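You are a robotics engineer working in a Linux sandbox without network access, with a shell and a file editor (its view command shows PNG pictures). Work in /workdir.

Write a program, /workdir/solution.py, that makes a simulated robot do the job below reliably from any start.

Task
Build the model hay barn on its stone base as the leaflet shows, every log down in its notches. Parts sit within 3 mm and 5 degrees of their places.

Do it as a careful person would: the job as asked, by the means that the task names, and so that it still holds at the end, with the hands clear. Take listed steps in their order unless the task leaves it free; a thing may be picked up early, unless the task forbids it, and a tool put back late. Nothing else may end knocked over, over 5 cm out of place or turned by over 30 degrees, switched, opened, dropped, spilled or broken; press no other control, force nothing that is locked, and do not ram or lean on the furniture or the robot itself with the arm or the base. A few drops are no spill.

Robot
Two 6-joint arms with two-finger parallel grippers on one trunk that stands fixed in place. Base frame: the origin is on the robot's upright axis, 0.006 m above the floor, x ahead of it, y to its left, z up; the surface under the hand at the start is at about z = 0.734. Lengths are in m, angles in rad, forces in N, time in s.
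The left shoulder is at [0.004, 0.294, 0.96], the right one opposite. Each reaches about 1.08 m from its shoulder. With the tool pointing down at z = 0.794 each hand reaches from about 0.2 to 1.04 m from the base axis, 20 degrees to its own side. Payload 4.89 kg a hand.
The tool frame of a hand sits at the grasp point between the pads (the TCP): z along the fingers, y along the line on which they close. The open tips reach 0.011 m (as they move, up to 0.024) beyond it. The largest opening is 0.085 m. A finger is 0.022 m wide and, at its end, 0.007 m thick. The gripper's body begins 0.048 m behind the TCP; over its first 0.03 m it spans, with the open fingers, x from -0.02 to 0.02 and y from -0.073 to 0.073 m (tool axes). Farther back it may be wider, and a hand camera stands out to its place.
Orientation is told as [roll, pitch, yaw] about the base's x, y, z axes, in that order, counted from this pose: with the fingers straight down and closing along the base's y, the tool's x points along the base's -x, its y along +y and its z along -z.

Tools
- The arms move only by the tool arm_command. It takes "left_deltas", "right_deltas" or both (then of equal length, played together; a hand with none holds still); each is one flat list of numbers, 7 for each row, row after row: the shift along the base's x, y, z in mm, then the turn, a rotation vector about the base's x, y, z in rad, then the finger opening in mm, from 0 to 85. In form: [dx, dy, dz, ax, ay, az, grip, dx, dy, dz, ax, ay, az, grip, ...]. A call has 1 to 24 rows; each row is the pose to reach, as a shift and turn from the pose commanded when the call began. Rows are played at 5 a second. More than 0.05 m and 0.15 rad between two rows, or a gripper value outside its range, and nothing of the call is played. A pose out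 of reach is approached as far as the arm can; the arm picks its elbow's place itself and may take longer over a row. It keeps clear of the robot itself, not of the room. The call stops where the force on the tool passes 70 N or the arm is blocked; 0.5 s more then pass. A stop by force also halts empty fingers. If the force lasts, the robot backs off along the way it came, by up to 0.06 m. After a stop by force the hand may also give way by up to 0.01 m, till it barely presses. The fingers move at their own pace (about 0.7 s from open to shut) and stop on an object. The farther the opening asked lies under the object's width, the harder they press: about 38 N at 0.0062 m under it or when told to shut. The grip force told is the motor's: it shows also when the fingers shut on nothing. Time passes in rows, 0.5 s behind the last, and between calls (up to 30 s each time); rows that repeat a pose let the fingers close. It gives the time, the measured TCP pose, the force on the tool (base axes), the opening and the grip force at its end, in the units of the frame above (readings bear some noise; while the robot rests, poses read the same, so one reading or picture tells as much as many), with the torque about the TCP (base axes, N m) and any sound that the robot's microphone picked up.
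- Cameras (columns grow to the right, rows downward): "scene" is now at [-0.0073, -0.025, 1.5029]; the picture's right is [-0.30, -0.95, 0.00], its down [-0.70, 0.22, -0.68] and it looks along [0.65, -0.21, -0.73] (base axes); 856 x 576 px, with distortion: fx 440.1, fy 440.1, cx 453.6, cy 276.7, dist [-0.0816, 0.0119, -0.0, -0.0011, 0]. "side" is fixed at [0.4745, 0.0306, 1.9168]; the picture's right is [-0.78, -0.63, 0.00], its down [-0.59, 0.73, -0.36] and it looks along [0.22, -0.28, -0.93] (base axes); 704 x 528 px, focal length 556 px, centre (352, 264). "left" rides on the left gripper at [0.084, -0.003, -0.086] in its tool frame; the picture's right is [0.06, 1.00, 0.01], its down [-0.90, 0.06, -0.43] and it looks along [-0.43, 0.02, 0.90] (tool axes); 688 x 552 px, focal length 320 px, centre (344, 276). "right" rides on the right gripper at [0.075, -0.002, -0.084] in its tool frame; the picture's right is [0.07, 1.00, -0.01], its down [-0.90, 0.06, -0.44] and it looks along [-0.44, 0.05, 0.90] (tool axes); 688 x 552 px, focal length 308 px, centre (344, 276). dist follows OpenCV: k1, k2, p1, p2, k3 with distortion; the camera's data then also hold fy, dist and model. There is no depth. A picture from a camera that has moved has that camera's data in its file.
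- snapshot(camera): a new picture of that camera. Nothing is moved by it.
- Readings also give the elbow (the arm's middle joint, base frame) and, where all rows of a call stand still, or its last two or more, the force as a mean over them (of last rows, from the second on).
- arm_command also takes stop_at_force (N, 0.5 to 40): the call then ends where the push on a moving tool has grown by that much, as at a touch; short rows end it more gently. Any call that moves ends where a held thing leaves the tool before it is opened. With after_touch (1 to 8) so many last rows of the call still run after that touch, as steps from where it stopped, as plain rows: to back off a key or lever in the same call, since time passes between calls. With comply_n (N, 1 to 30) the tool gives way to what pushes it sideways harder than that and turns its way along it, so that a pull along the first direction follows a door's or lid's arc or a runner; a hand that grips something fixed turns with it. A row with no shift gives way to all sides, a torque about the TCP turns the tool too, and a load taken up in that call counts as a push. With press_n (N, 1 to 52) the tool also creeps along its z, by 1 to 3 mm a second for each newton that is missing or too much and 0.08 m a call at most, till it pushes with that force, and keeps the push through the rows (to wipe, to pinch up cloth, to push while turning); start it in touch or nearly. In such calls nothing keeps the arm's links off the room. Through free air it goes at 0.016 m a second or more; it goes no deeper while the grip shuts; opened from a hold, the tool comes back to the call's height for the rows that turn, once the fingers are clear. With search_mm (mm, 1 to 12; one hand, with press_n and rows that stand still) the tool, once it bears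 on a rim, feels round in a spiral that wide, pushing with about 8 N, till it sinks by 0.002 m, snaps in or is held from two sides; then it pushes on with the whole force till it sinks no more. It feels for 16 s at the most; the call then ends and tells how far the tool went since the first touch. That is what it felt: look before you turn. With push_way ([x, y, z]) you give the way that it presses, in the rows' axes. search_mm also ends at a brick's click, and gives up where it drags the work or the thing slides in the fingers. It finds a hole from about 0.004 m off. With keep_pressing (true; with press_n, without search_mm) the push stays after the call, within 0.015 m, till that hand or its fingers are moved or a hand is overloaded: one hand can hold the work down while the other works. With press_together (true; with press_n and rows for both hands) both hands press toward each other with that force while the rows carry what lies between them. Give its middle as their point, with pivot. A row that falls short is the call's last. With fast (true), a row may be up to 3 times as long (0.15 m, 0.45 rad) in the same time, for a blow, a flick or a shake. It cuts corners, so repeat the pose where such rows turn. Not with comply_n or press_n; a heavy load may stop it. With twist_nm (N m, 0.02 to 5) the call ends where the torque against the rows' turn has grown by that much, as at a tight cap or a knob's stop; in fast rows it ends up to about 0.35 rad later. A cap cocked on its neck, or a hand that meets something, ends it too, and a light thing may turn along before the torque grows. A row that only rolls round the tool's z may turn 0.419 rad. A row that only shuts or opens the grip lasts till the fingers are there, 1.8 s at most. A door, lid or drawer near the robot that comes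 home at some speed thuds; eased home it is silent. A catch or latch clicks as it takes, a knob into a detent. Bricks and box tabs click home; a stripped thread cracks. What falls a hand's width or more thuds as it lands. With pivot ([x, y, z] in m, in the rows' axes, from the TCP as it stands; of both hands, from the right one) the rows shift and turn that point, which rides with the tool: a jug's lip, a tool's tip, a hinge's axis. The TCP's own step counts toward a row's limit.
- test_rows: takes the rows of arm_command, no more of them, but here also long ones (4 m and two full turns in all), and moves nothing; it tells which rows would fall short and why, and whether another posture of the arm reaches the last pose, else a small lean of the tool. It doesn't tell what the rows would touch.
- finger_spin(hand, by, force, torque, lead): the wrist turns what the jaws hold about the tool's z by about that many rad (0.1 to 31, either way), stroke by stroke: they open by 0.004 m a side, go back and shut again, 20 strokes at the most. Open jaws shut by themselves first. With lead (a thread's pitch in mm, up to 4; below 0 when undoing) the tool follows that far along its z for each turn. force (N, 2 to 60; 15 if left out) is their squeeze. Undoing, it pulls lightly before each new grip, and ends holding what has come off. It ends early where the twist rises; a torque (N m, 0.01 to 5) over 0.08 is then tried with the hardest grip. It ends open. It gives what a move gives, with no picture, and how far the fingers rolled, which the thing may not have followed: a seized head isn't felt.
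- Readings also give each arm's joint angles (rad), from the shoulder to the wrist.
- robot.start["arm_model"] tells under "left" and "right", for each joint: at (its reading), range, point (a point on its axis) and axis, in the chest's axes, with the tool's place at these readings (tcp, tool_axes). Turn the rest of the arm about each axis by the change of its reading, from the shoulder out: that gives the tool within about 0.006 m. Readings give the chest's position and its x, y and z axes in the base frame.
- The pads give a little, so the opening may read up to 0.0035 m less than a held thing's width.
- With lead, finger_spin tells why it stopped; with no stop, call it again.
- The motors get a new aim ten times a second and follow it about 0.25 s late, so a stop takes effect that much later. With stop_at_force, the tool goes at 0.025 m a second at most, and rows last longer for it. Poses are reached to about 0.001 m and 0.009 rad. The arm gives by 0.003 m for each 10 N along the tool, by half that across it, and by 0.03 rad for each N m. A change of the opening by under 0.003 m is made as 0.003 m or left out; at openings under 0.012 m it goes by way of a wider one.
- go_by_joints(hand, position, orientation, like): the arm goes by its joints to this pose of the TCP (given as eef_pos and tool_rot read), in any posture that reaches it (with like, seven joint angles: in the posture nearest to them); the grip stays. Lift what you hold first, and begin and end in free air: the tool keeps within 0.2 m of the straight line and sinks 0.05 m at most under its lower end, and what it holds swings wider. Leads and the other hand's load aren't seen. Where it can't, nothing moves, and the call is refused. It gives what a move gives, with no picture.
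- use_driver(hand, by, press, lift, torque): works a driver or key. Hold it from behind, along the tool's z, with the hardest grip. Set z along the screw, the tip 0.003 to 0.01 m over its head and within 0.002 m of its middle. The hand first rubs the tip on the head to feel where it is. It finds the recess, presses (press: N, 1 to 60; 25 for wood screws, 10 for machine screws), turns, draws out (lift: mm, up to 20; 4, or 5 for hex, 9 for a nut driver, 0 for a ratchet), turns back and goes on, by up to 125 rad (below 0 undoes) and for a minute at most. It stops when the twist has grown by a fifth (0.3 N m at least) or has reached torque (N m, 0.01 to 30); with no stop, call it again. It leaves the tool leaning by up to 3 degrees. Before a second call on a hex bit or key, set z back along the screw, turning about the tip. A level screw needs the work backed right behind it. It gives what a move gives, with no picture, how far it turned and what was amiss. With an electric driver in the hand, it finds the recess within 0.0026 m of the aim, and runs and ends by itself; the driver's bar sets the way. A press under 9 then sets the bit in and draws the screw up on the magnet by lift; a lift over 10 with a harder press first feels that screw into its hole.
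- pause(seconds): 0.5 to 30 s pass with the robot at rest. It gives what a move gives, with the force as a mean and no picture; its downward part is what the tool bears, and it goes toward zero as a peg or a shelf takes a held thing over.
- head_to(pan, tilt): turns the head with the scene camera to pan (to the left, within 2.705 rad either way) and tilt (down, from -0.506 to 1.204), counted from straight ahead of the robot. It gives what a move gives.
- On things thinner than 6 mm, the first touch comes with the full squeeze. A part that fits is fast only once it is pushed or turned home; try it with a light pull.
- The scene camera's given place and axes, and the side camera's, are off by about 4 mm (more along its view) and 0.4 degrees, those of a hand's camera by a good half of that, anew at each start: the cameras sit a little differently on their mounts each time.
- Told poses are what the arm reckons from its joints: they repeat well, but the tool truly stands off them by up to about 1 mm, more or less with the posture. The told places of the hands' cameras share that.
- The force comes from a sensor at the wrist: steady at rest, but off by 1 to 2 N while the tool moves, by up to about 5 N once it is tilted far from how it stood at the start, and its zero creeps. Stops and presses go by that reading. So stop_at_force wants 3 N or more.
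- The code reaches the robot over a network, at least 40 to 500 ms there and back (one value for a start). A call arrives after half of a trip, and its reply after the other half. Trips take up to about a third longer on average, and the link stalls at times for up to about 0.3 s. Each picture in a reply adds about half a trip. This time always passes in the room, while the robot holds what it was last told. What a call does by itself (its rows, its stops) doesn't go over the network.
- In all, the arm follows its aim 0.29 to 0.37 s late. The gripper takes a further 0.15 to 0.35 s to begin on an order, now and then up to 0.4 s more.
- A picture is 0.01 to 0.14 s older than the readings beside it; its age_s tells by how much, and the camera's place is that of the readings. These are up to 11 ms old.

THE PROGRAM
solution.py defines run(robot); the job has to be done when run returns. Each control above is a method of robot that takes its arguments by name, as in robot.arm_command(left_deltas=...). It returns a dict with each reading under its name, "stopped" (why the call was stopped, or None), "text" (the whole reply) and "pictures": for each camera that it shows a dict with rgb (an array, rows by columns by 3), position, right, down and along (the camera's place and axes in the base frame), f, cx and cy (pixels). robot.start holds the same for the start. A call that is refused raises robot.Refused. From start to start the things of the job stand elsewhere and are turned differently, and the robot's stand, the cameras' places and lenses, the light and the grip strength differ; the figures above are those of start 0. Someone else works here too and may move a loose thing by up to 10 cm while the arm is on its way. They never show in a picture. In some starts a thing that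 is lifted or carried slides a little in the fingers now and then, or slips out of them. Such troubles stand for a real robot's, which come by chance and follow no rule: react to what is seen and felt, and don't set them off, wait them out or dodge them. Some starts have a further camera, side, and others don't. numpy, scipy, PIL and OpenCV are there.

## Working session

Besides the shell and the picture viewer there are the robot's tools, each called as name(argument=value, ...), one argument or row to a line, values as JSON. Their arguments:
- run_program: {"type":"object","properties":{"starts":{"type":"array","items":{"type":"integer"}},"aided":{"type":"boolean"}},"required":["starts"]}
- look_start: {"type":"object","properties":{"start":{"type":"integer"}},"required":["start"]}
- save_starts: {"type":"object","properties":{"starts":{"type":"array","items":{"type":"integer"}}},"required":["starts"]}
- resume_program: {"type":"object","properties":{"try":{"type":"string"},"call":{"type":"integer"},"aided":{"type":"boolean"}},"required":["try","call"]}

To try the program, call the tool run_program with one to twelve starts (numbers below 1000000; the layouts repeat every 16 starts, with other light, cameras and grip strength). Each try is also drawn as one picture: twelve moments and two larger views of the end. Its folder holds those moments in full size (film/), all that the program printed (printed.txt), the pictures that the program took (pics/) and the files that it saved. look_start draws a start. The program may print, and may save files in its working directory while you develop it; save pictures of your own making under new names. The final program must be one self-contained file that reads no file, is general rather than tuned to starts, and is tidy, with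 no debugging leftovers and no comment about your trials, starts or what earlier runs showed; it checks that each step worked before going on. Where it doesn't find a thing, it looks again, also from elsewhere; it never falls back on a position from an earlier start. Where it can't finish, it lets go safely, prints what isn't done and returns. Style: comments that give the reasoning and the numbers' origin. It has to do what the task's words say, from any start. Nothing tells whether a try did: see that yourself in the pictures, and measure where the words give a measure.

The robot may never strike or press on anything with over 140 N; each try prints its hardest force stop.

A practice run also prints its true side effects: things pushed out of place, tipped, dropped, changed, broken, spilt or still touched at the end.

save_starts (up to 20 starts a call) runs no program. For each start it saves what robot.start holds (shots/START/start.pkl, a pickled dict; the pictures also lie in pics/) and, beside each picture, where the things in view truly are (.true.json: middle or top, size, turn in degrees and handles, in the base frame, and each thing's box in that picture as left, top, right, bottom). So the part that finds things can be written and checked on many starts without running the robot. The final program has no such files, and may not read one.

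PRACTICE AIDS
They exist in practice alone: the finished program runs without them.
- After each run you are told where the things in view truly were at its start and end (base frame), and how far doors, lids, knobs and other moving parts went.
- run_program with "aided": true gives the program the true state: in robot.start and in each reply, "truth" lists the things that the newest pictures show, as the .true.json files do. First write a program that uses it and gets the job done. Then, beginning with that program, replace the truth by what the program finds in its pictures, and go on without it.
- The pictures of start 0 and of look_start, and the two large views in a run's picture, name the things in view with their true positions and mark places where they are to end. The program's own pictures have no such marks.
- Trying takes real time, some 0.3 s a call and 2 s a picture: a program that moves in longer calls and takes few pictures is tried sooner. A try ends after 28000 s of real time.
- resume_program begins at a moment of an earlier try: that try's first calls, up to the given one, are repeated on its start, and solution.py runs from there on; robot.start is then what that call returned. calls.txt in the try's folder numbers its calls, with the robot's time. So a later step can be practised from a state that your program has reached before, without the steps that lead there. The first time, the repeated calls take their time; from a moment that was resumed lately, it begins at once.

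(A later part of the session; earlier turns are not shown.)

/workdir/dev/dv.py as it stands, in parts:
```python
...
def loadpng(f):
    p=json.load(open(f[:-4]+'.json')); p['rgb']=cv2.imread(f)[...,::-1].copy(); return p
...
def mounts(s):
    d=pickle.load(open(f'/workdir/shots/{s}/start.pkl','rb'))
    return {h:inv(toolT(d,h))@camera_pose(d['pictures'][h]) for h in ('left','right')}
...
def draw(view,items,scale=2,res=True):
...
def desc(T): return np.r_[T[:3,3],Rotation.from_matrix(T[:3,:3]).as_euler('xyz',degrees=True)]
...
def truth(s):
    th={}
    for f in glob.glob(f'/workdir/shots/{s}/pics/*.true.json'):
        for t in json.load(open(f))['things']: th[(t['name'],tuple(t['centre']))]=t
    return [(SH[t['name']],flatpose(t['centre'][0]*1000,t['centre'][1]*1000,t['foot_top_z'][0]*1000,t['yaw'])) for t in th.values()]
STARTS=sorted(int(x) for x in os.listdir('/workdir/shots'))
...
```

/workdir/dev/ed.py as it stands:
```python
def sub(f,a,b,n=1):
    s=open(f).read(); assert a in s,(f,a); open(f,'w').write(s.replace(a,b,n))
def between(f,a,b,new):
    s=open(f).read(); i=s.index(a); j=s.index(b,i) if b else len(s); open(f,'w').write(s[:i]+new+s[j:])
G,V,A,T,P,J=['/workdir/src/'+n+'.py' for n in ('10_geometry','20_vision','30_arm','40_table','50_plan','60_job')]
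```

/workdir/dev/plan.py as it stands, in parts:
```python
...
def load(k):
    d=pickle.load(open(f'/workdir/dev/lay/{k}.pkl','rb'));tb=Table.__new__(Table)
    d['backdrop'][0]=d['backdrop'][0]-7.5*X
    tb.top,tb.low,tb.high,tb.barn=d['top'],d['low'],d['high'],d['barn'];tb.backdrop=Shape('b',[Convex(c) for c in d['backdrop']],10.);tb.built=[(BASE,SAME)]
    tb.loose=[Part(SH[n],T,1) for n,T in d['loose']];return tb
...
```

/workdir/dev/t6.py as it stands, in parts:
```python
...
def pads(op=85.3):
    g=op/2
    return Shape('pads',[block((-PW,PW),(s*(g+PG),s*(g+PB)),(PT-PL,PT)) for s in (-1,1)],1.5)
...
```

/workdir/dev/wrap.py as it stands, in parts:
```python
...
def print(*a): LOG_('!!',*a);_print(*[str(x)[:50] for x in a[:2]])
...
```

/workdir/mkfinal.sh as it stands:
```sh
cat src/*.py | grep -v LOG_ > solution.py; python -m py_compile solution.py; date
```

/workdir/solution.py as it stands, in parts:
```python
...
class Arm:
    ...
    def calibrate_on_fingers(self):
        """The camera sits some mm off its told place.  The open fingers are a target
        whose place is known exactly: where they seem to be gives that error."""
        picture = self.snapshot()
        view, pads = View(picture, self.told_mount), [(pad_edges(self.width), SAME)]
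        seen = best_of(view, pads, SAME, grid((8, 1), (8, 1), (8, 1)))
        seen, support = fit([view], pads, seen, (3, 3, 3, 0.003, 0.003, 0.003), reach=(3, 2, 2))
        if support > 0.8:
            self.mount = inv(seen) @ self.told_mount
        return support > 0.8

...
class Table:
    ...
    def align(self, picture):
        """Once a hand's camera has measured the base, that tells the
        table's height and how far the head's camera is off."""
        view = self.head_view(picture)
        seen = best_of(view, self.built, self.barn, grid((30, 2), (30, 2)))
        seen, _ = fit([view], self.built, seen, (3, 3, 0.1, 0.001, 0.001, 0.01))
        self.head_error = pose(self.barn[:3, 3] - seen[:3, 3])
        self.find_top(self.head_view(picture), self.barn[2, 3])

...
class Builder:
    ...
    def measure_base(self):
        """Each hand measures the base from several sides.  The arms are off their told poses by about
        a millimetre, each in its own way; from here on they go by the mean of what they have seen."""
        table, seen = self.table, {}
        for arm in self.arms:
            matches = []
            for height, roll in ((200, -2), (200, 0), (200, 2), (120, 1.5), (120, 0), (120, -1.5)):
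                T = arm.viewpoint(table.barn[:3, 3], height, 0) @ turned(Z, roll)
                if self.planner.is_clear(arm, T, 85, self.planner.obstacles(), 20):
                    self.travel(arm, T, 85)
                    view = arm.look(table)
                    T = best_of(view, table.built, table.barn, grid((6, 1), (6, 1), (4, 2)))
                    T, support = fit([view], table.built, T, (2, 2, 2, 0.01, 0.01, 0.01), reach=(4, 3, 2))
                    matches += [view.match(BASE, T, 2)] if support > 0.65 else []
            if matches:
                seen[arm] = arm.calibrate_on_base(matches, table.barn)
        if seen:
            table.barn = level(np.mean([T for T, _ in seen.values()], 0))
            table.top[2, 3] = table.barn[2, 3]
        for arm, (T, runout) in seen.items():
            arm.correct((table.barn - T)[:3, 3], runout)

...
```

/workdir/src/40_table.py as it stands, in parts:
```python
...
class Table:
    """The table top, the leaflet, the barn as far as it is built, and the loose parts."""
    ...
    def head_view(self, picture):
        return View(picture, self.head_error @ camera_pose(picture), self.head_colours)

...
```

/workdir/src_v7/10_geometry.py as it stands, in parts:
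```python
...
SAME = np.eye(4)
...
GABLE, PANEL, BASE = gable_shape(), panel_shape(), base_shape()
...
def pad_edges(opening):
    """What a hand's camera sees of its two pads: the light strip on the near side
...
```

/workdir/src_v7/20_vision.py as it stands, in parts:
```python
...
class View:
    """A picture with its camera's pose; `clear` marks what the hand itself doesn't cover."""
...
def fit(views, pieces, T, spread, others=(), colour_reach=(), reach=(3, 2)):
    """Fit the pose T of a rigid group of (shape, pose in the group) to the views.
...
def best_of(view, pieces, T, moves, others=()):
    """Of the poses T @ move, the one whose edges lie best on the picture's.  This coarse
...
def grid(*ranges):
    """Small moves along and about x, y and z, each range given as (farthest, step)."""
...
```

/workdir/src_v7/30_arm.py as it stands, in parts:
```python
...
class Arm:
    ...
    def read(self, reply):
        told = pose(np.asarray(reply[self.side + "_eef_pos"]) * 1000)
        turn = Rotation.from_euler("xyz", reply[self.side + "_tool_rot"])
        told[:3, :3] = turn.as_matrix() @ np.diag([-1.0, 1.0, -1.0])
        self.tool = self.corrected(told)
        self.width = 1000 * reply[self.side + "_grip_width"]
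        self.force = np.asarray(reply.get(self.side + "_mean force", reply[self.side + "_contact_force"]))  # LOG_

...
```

```bash
cd /workdir/runs/038_start508 && ls . pics | head -50 | xargs; sort printed.txt | uniq -c; head -5 printed.txt; sed -n 55,125p calls.txt | cut -c1-260
```

```text
.: calls.txt film film.png pics printed.txt solution.py pics: 000_left.json 000_left.png 000_right.json 000_right.png 000_scene.json 000_scene.png 000_side.json 000_side.png 001_left.json 001_left.png 002_right.json 002_right.png 003_left.json 003_left.png 005_right.json 005_right.png 008_right.json 008_right.png 010_scene.json 010_scene.png 013_right.json 013_right.png 017_left.json 017_left.png 020_left.json 020_left.png 022_left.json 022_left.png 025_left.json 025_left.png 027_left.json 027_left.png 030_left.json 030_left.png 036_right.json 036_right.png 039_right.json 039_right.png 041_right.json 041_right.png 044_right.json
      1 Not in place on the barn: 5 x short log, 7 x long log, 2 x gable, 2 x roof panel
     59 the fingers didn't get hold of the short log
      1 the right camera doesn't make out its fingers; going by its told place
the right camera doesn't make out its fingers; going by its told place
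the fingers didn't get hold of the short log
the fingers didn't get hold of the short log
the fingers didn't get hold of the short log
the fingers didn't get hold of the short log
55 127.1 s arm_command
56 127.3 s snapshot
57 132.6 s arm_command
58 136.9 s arm_command
59 137.1 s snapshot
60 139.8 s arm_command
61 143.0 s arm_command
62 145.0 s arm_command
63 146.8 s arm_command
64 147.0 s snapshot
65 149.8 s arm_command
66 149.9 s snapshot
67 154.2 s arm_command
68 156.0 s arm_command
69 157.6 s arm_command
70 157.8 s snapshot
71 163.0 s arm_command
72 166.5 s arm_command
73 166.7 s snapshot
74 169.8 s arm_command
75 172.9 s arm_command
76 174.9 s arm_command
77 177.1 s arm_command
78 177.3 s snapshot
79 179.0 s arm_command
80 179.2 s snapshot
81 180.9 s arm_command
82 181.2 s snapshot
83 182.9 s arm_command
84 183.1 s snapshot
85 184.8 s arm_command
86 185.0 s snapshot
87 191.3 s arm_command
88 191.6 s snapshot
89 194.3 s arm_command
90 197.3 s arm_command
91 199.4 s arm_command
92 201.6 s arm_command
93 201.8 s snapshot
94 203.5 s arm_command
95 203.7 s snapshot
96 205.4 s arm_command
97 205.7 s snapshot
98 207.4 s arm_command
99 207.6 s snapshot
100 209.3 s arm_command
101 209.5 s snapshot
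102 218.2 s arm_command
103 218.4 s snapshot
104 220.9 s arm_command
105 224.1 s arm_command
106 226.0 s arm_command
107 231.3 s arm_command
108 234.6 s arm_command
109 234.7 s snapshot
110 236.5 s arm_command
111 236.7 s snapshot
112 238.4 s arm_command
113 238.6 s snapshot
114 240.3 s arm_command
115 240.5 s snapshot
116 242.3 s arm_command
117 242.5 s snapshot
118 249.1 s arm_command
119 252.6 s arm_command
120 252.8 s snapshot
121 255.9 s arm_command
122 259.0 s arm_command
123 261.0 s arm_command
124 263.2 s arm_command
125 263.4 s snapshot
```

View /workdir/runs/038_start508/film.png

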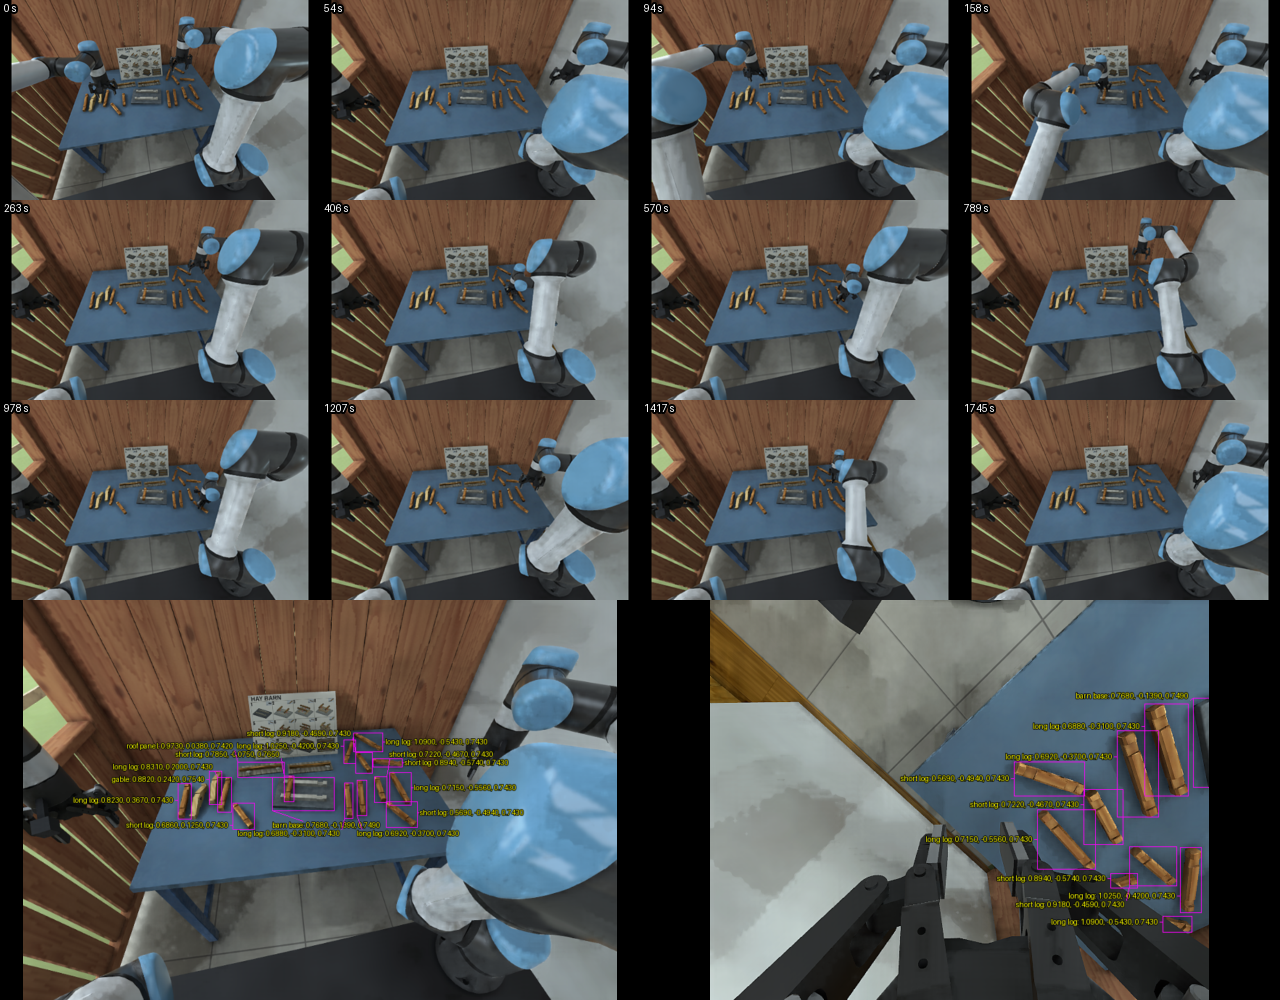

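```bash
cd /workdir && cat > dev/t59.py <<'EOF'
exec(open('/workdir/dev/dv.py').read())
m=mounts(508)['right'];ims=[]
for n in ('005','008','013','036','039','041','044'):
    p=loadpng(f'runs/038_start508/pics/{n}_right.png');view,pads=View(p,m),[(pad_edges(85.3),SAME)]
    s0=best_of(view,pads,SAME,grid((8,1),(8,1),(8,1)))
    s,sup=fit([view],pads,s0,(3,3,3,.003,.003,.003),reach=(3,2,2));print(n,s0[:3,3],desc(s),round(sup,2))
    ims.append(draw(view,[(pads[0][0],s)],2)[380:900])
cv2.imwrite('v/cal508.png',np.vstack(ims[:2]))
EOF
python dev/t59.py 2>&1 | tail
```

```text
Traceback (most recent call last):
  File "/workdir/dev/t59.py", line 2, in <module>
    m=mounts(508)['right'];ims=[]
      ~~~~~~^^^^^
  File "<string>", line 11, in mounts
FileNotFoundError: [Errno 2] No such file or directory: '/workdir/shots/508/start.pkl'
```

save_starts(
  starts=[508],
)

```text
shots/508: start.pkl, pics/000_scene.true.json, pics/000_right.true.json, pics/000_left.true.json, pics/000_side.true.json
```

```bash
cd /workdir && python dev/t59.py 2>&1 | tail
```

```text
005 [0. 1. 8.] [-1.24  1.13 10.15 -0.04  0.03  0.02] 1.0
008 [0. 1. 8.] [-1.26  1.11 10.16 -0.04  0.04  0.02] 0.99
013 [0. 1. 8.] [-1.24  1.14 10.11 -0.05  0.02  0.02] 0.97
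036 [0. 1. 8.] [-1.22  1.13 10.12 -0.05  0.04  0.02] 1.0
039 [0. 1. 8.] [-1.24  1.13 10.11 -0.05  0.03  0.02] 1.0
041 [0. 1. 8.] [-1.25  1.13 10.14 -0.04  0.02  0.02] 1.0
044 [0. 1. 8.] [-1.26  1.14 10.16 -0.05  0.03  0.01] 1.0
```

View /workdir/v/cal508.png

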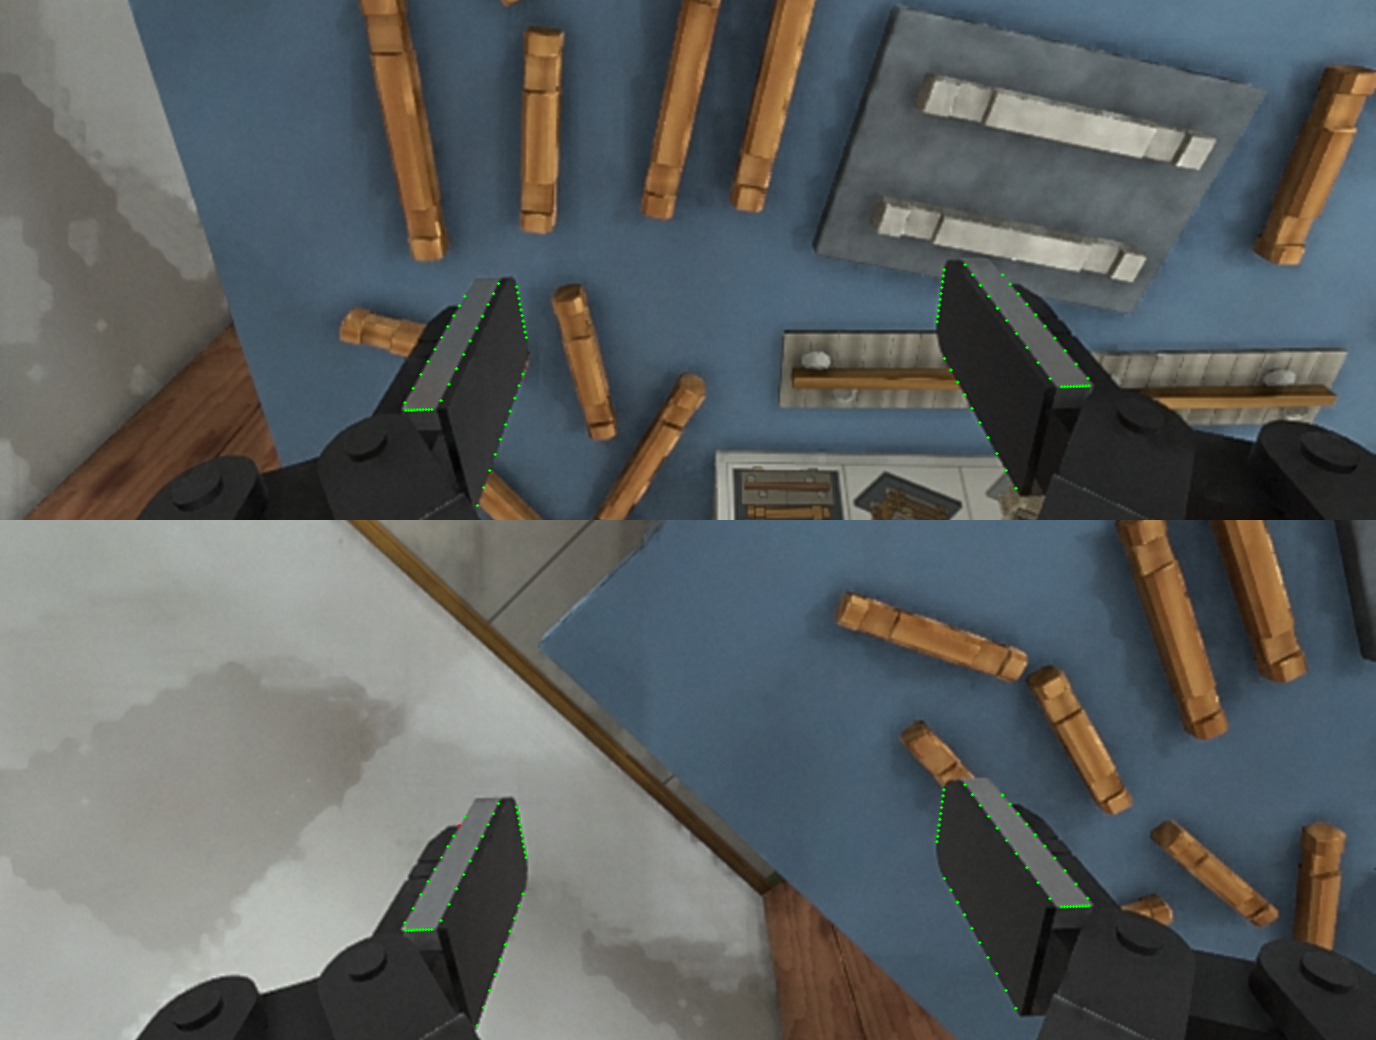

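```bash
cd /workdir && cat > dev/t60.py <<'EOF'
exec(open('/workdir/dev/dv.py').read())
d=pickle.load(open('shots/508/start.pkl','rb'));m=mounts(508)['right'];print('width',d['right_grip_width'])
for n in ('005','008'):
    p=loadpng(f'runs/038_start508/pics/{n}_right.png');view=View(p,m)
    for g in (grid((8,1),(8,1),(8,1)),grid((14,1),(14,1),(22,1))):
        o=[]
        for w in (84.6,84.8,85,85.1,85.2,85.3,85.5):
            pads=[(pad_edges(w),SAME)];o.append(round(fit([view],pads,best_of(view,pads,SAME,g),(3,3,3,.003,.003,.003),reach=(3,2,2))[1],2))
        print(n,len(g),o)
R=[];t=time.time()
for s in STARTS:
    d=pickle.load(open(f'shots/{s}/start.pkl','rb'))
    for h,m in mounts(s).items():
        view,pads=View(d['pictures'][h],m),[(pad_edges(d[h+'_grip_width']*1000),SAME)]
        T,sup=fit([view],pads,best_of(view,pads,SAME,grid((14,1),(14,1),(22,1))),(3,3,3,.003,.003,.003),reach=(3,2,2));R.append([s,*T[:3,3],sup,*m[:3,3],d['pictures'][h]['f']])
R=np.array(R);print((time.time()-t)/len(R),len(R));print(R.mean(0),R.std(0),R.min(0),R.max(0),sep='\n');print(R[np.argsort(R[:,4])[:8]])
EOF
OMP_NUM_THREADS=1 python dev/t60.py; grep -h "^calibrated" runs/03*/log.txt | tr -d '[]' | awk '{print $3,$4,$5,$6,$7,$8,$9,$10,$11}' | python -c "
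import sys,numpy as np;np.set_printoptions(precision=2,suppress=True);a=np.loadtxt(sys.stdin);print(len(a),a.mean(0),a.std(0),a.min(0),a.max(0),sep='\n');print(np.bincount(a[:,0].astype(int)))"
```

```text
width 0.0853
005 4913 [1.0, 1.0, 1.0, 1.0, 1.0, 1.0, 0.7]
005 37845 [1.0, 1.0, 1.0, 1.0, 1.0, 1.0, 1.0]
008 4913 [1.0, 0.99, 0.99, 0.99, 0.99, 0.99, 0.75]
008 37845 [1.0, 0.99, 0.99, 0.99, 0.99, 0.99, 0.99]
0.417468639130288 282
[266.46   1.13   0.51   0.21   0.99  79.96   0.43 -83.04 298.25]
[139.49   1.74   1.42   2.4    0.01   2.91   3.63   2.16  20.33]
[  0.    -3.64  -2.99  -5.86   0.9   73.36  -5.7  -87.17 265.1 ]
[508.     6.63   4.25  10.13   1.    86.5    6.8  -79.4  336.9 ]
[[328.     1.39   0.2   -4.44   0.9   82.8    1.6  -79.8  331.4 ]
 [350.     4.17  -0.22  -1.24   0.91  81.2    2.8  -81.8  283.2 ]
 [339.     0.86   2.73   0.92   0.93  83.3   -3.1  -81.   288.1 ]
 [  7.     4.03   0.66  -1.25   0.93  79.73   6.17 -86.45 336.9 ]
 [101.     3.51   0.45  -2.21   0.95  79.7   -5.3  -85.9  272.4 ]
 [104.     1.23   1.28   1.36   0.95  77.04  -5.01 -83.54 282.7 ]
 [383.     2.05  -1.34  -0.83   0.95  81.2   -0.84 -80.7  313.6 ]
 [377.    -2.21   1.09   4.11   0.95  80.2   -1.43 -84.   332.5 ]]
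112
[ 6.   -0.22  0.18  0.23  0.28  0.06  0.01  0.46  0.28]
[0.   0.73 0.75 0.55 0.27 0.29 0.88 1.29 0.03]
[ 6.   -1.9  -1.9  -2.2  -0.4  -0.7  -1.8  -2.    0.21]
[6.   2.   2.2  1.9  1.   0.8  2.3  5.2  0.37]
[  0   0   0   0   0   0 112]
```

```bash
cd /workdir && cat > dev/t61.py <<'EOF'
exec(open('/workdir/dev/dv.py').read())
R=[]
for s in STARTS[int(sys.argv[1])::2]:
    d=pickle.load(open(f'shots/{s}/start.pkl','rb'));p=d['pictures']['scene']
    B=[T for sh,T in truth(s) if sh is BASE]
    if not B: continue
    B=B[0];tb=Table(p);e0=(tb.barn-B)[:3,3];v=tb.head_view(p);o=[]
    for g in (grid((30,2),(30,2)),grid((60,2),(60,2))):
        T,sup=fit([v],tb.built,best_of(v,tb.built,B,g),(3,3,.1,.001,.001,.01));o+=[*(T-B)[:2,3],sup]
    R.append([s,*e0,*o])
np.save(f'/tmp/h{sys.argv[1]}.npy',R)
EOF
export OMP_NUM_THREADS=1; python dev/t61.py 0 & python dev/t61.py 1; wait; python -c "
import numpy as np;np.set_printoptions(precision=1,suppress=True,linewidth=150)
R=np.vstack([np.load(f'/tmp/h{i}.npy') for i in (0,1)]);ok=(R[:,9]>.6)&(abs(R[:,1:3]).max(1)<70);print(len(R),ok.sum());G=R[ok];print(G.mean(0),G.std(0),G.min(0),G.max(0),sep='\n');print(R[abs(R[:,4:6]-R[:,7:9]).max(1)>2])"
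```

```text
141 138
[267.1   7.8  -0.1  -4.1   2.2   0.7   0.9   2.2   0.7   0.9]
[138.7   8.3   5.8   5.8   6.5   5.5   0.1   6.5   5.5   0.1]
[  0.  -13.6 -13.8 -16.  -14.5 -13.2   0.7 -14.5 -13.2   0.7]
[508.   33.   15.5   3.   19.5  16.8   1.   19.5  16.8   1. ]
[]
```

```bash
cd /workdir && python - <<'EOF'
exec(open('/workdir/dev/ed.py').read())
sub(A,'''        seen = best_of(view, pads, SAME, grid((8, 1), (8, 1), (8, 1)))
''','''        # The search reaches about seven times as far as the error to be expected, which is most along the view.
        seen = best_of(view, pads, SAME, grid((14, 1), (14, 1), (22, 1)))
''')
sub(T,"grid((30, 2), (30, 2))","grid((50, 2), (50, 2))")
sub(J,"grid((6, 1), (6, 1), (4, 2))","grid((8, 1), (8, 1), (4, 2))")
EOF
sh mkfinal.sh; awk 'length>120' solution.py; cp solution.py final_v2.py; cat dev/t45.py
```

```text
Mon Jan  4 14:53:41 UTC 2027
exec(open('/workdir/dev/dv.py').read())
R='/workdir/runs/029_start437/pics/'
barn=flatpose(847.8,-60.2,736.8,-86)
built=[(BASE,SAME)]+[(s,T) for s,ss in STEPS for T in ss]
far=max(built[-2:],key=lambda p:(barn@p[1])[0,3]);rest=[p for p in built if p is not far]
ims=[]
for n in ['383_left']+['%d_right'%i for i in (386,390,392,394,396)]:
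    p=loadpng(R+n+'.png');v=View(p,camera_pose(p));v.clear=~grown(largest_patch(grown(v.light<30,2)&(np.arange(552)[:,None]>325)),8)
    if 'left' in n: v.clear[325:,300:440]=False
    T=best_of(v,built,barn,grid((6,1),(6,1),(6,2)))
    T,s=fit([v],rest[-4:],T,(3,3,3,.005,.005,.01),[(PANEL,T@far[1])],reach=(4,3,2))
    oth=[(sh,T@P) for sh,P in rest]
    for spread in((2,2,3,.02,.04,.02),(2,2,.3,.003,.003,.02)):
        P=best_of(v,[(PANEL,SAME)],T@far[1],grid((8,1),(2,1)),oth)
        P,s2=fit([v],[(PANEL,SAME)],P,spread,oth,reach=(6,3,2))
        print(n,desc(inv(barn)@T),round(s,2),desc(inv(T@far[1])@P),round(s2,2),round(seat_error(PANEL,P,T@far[1]),1))
    ims.append(draw(v,oth+[(PANEL,T@far[1])],3)[400:1200,600:1600])
cv2.imwrite('v/a.png',np.hstack(ims[:2]))
```

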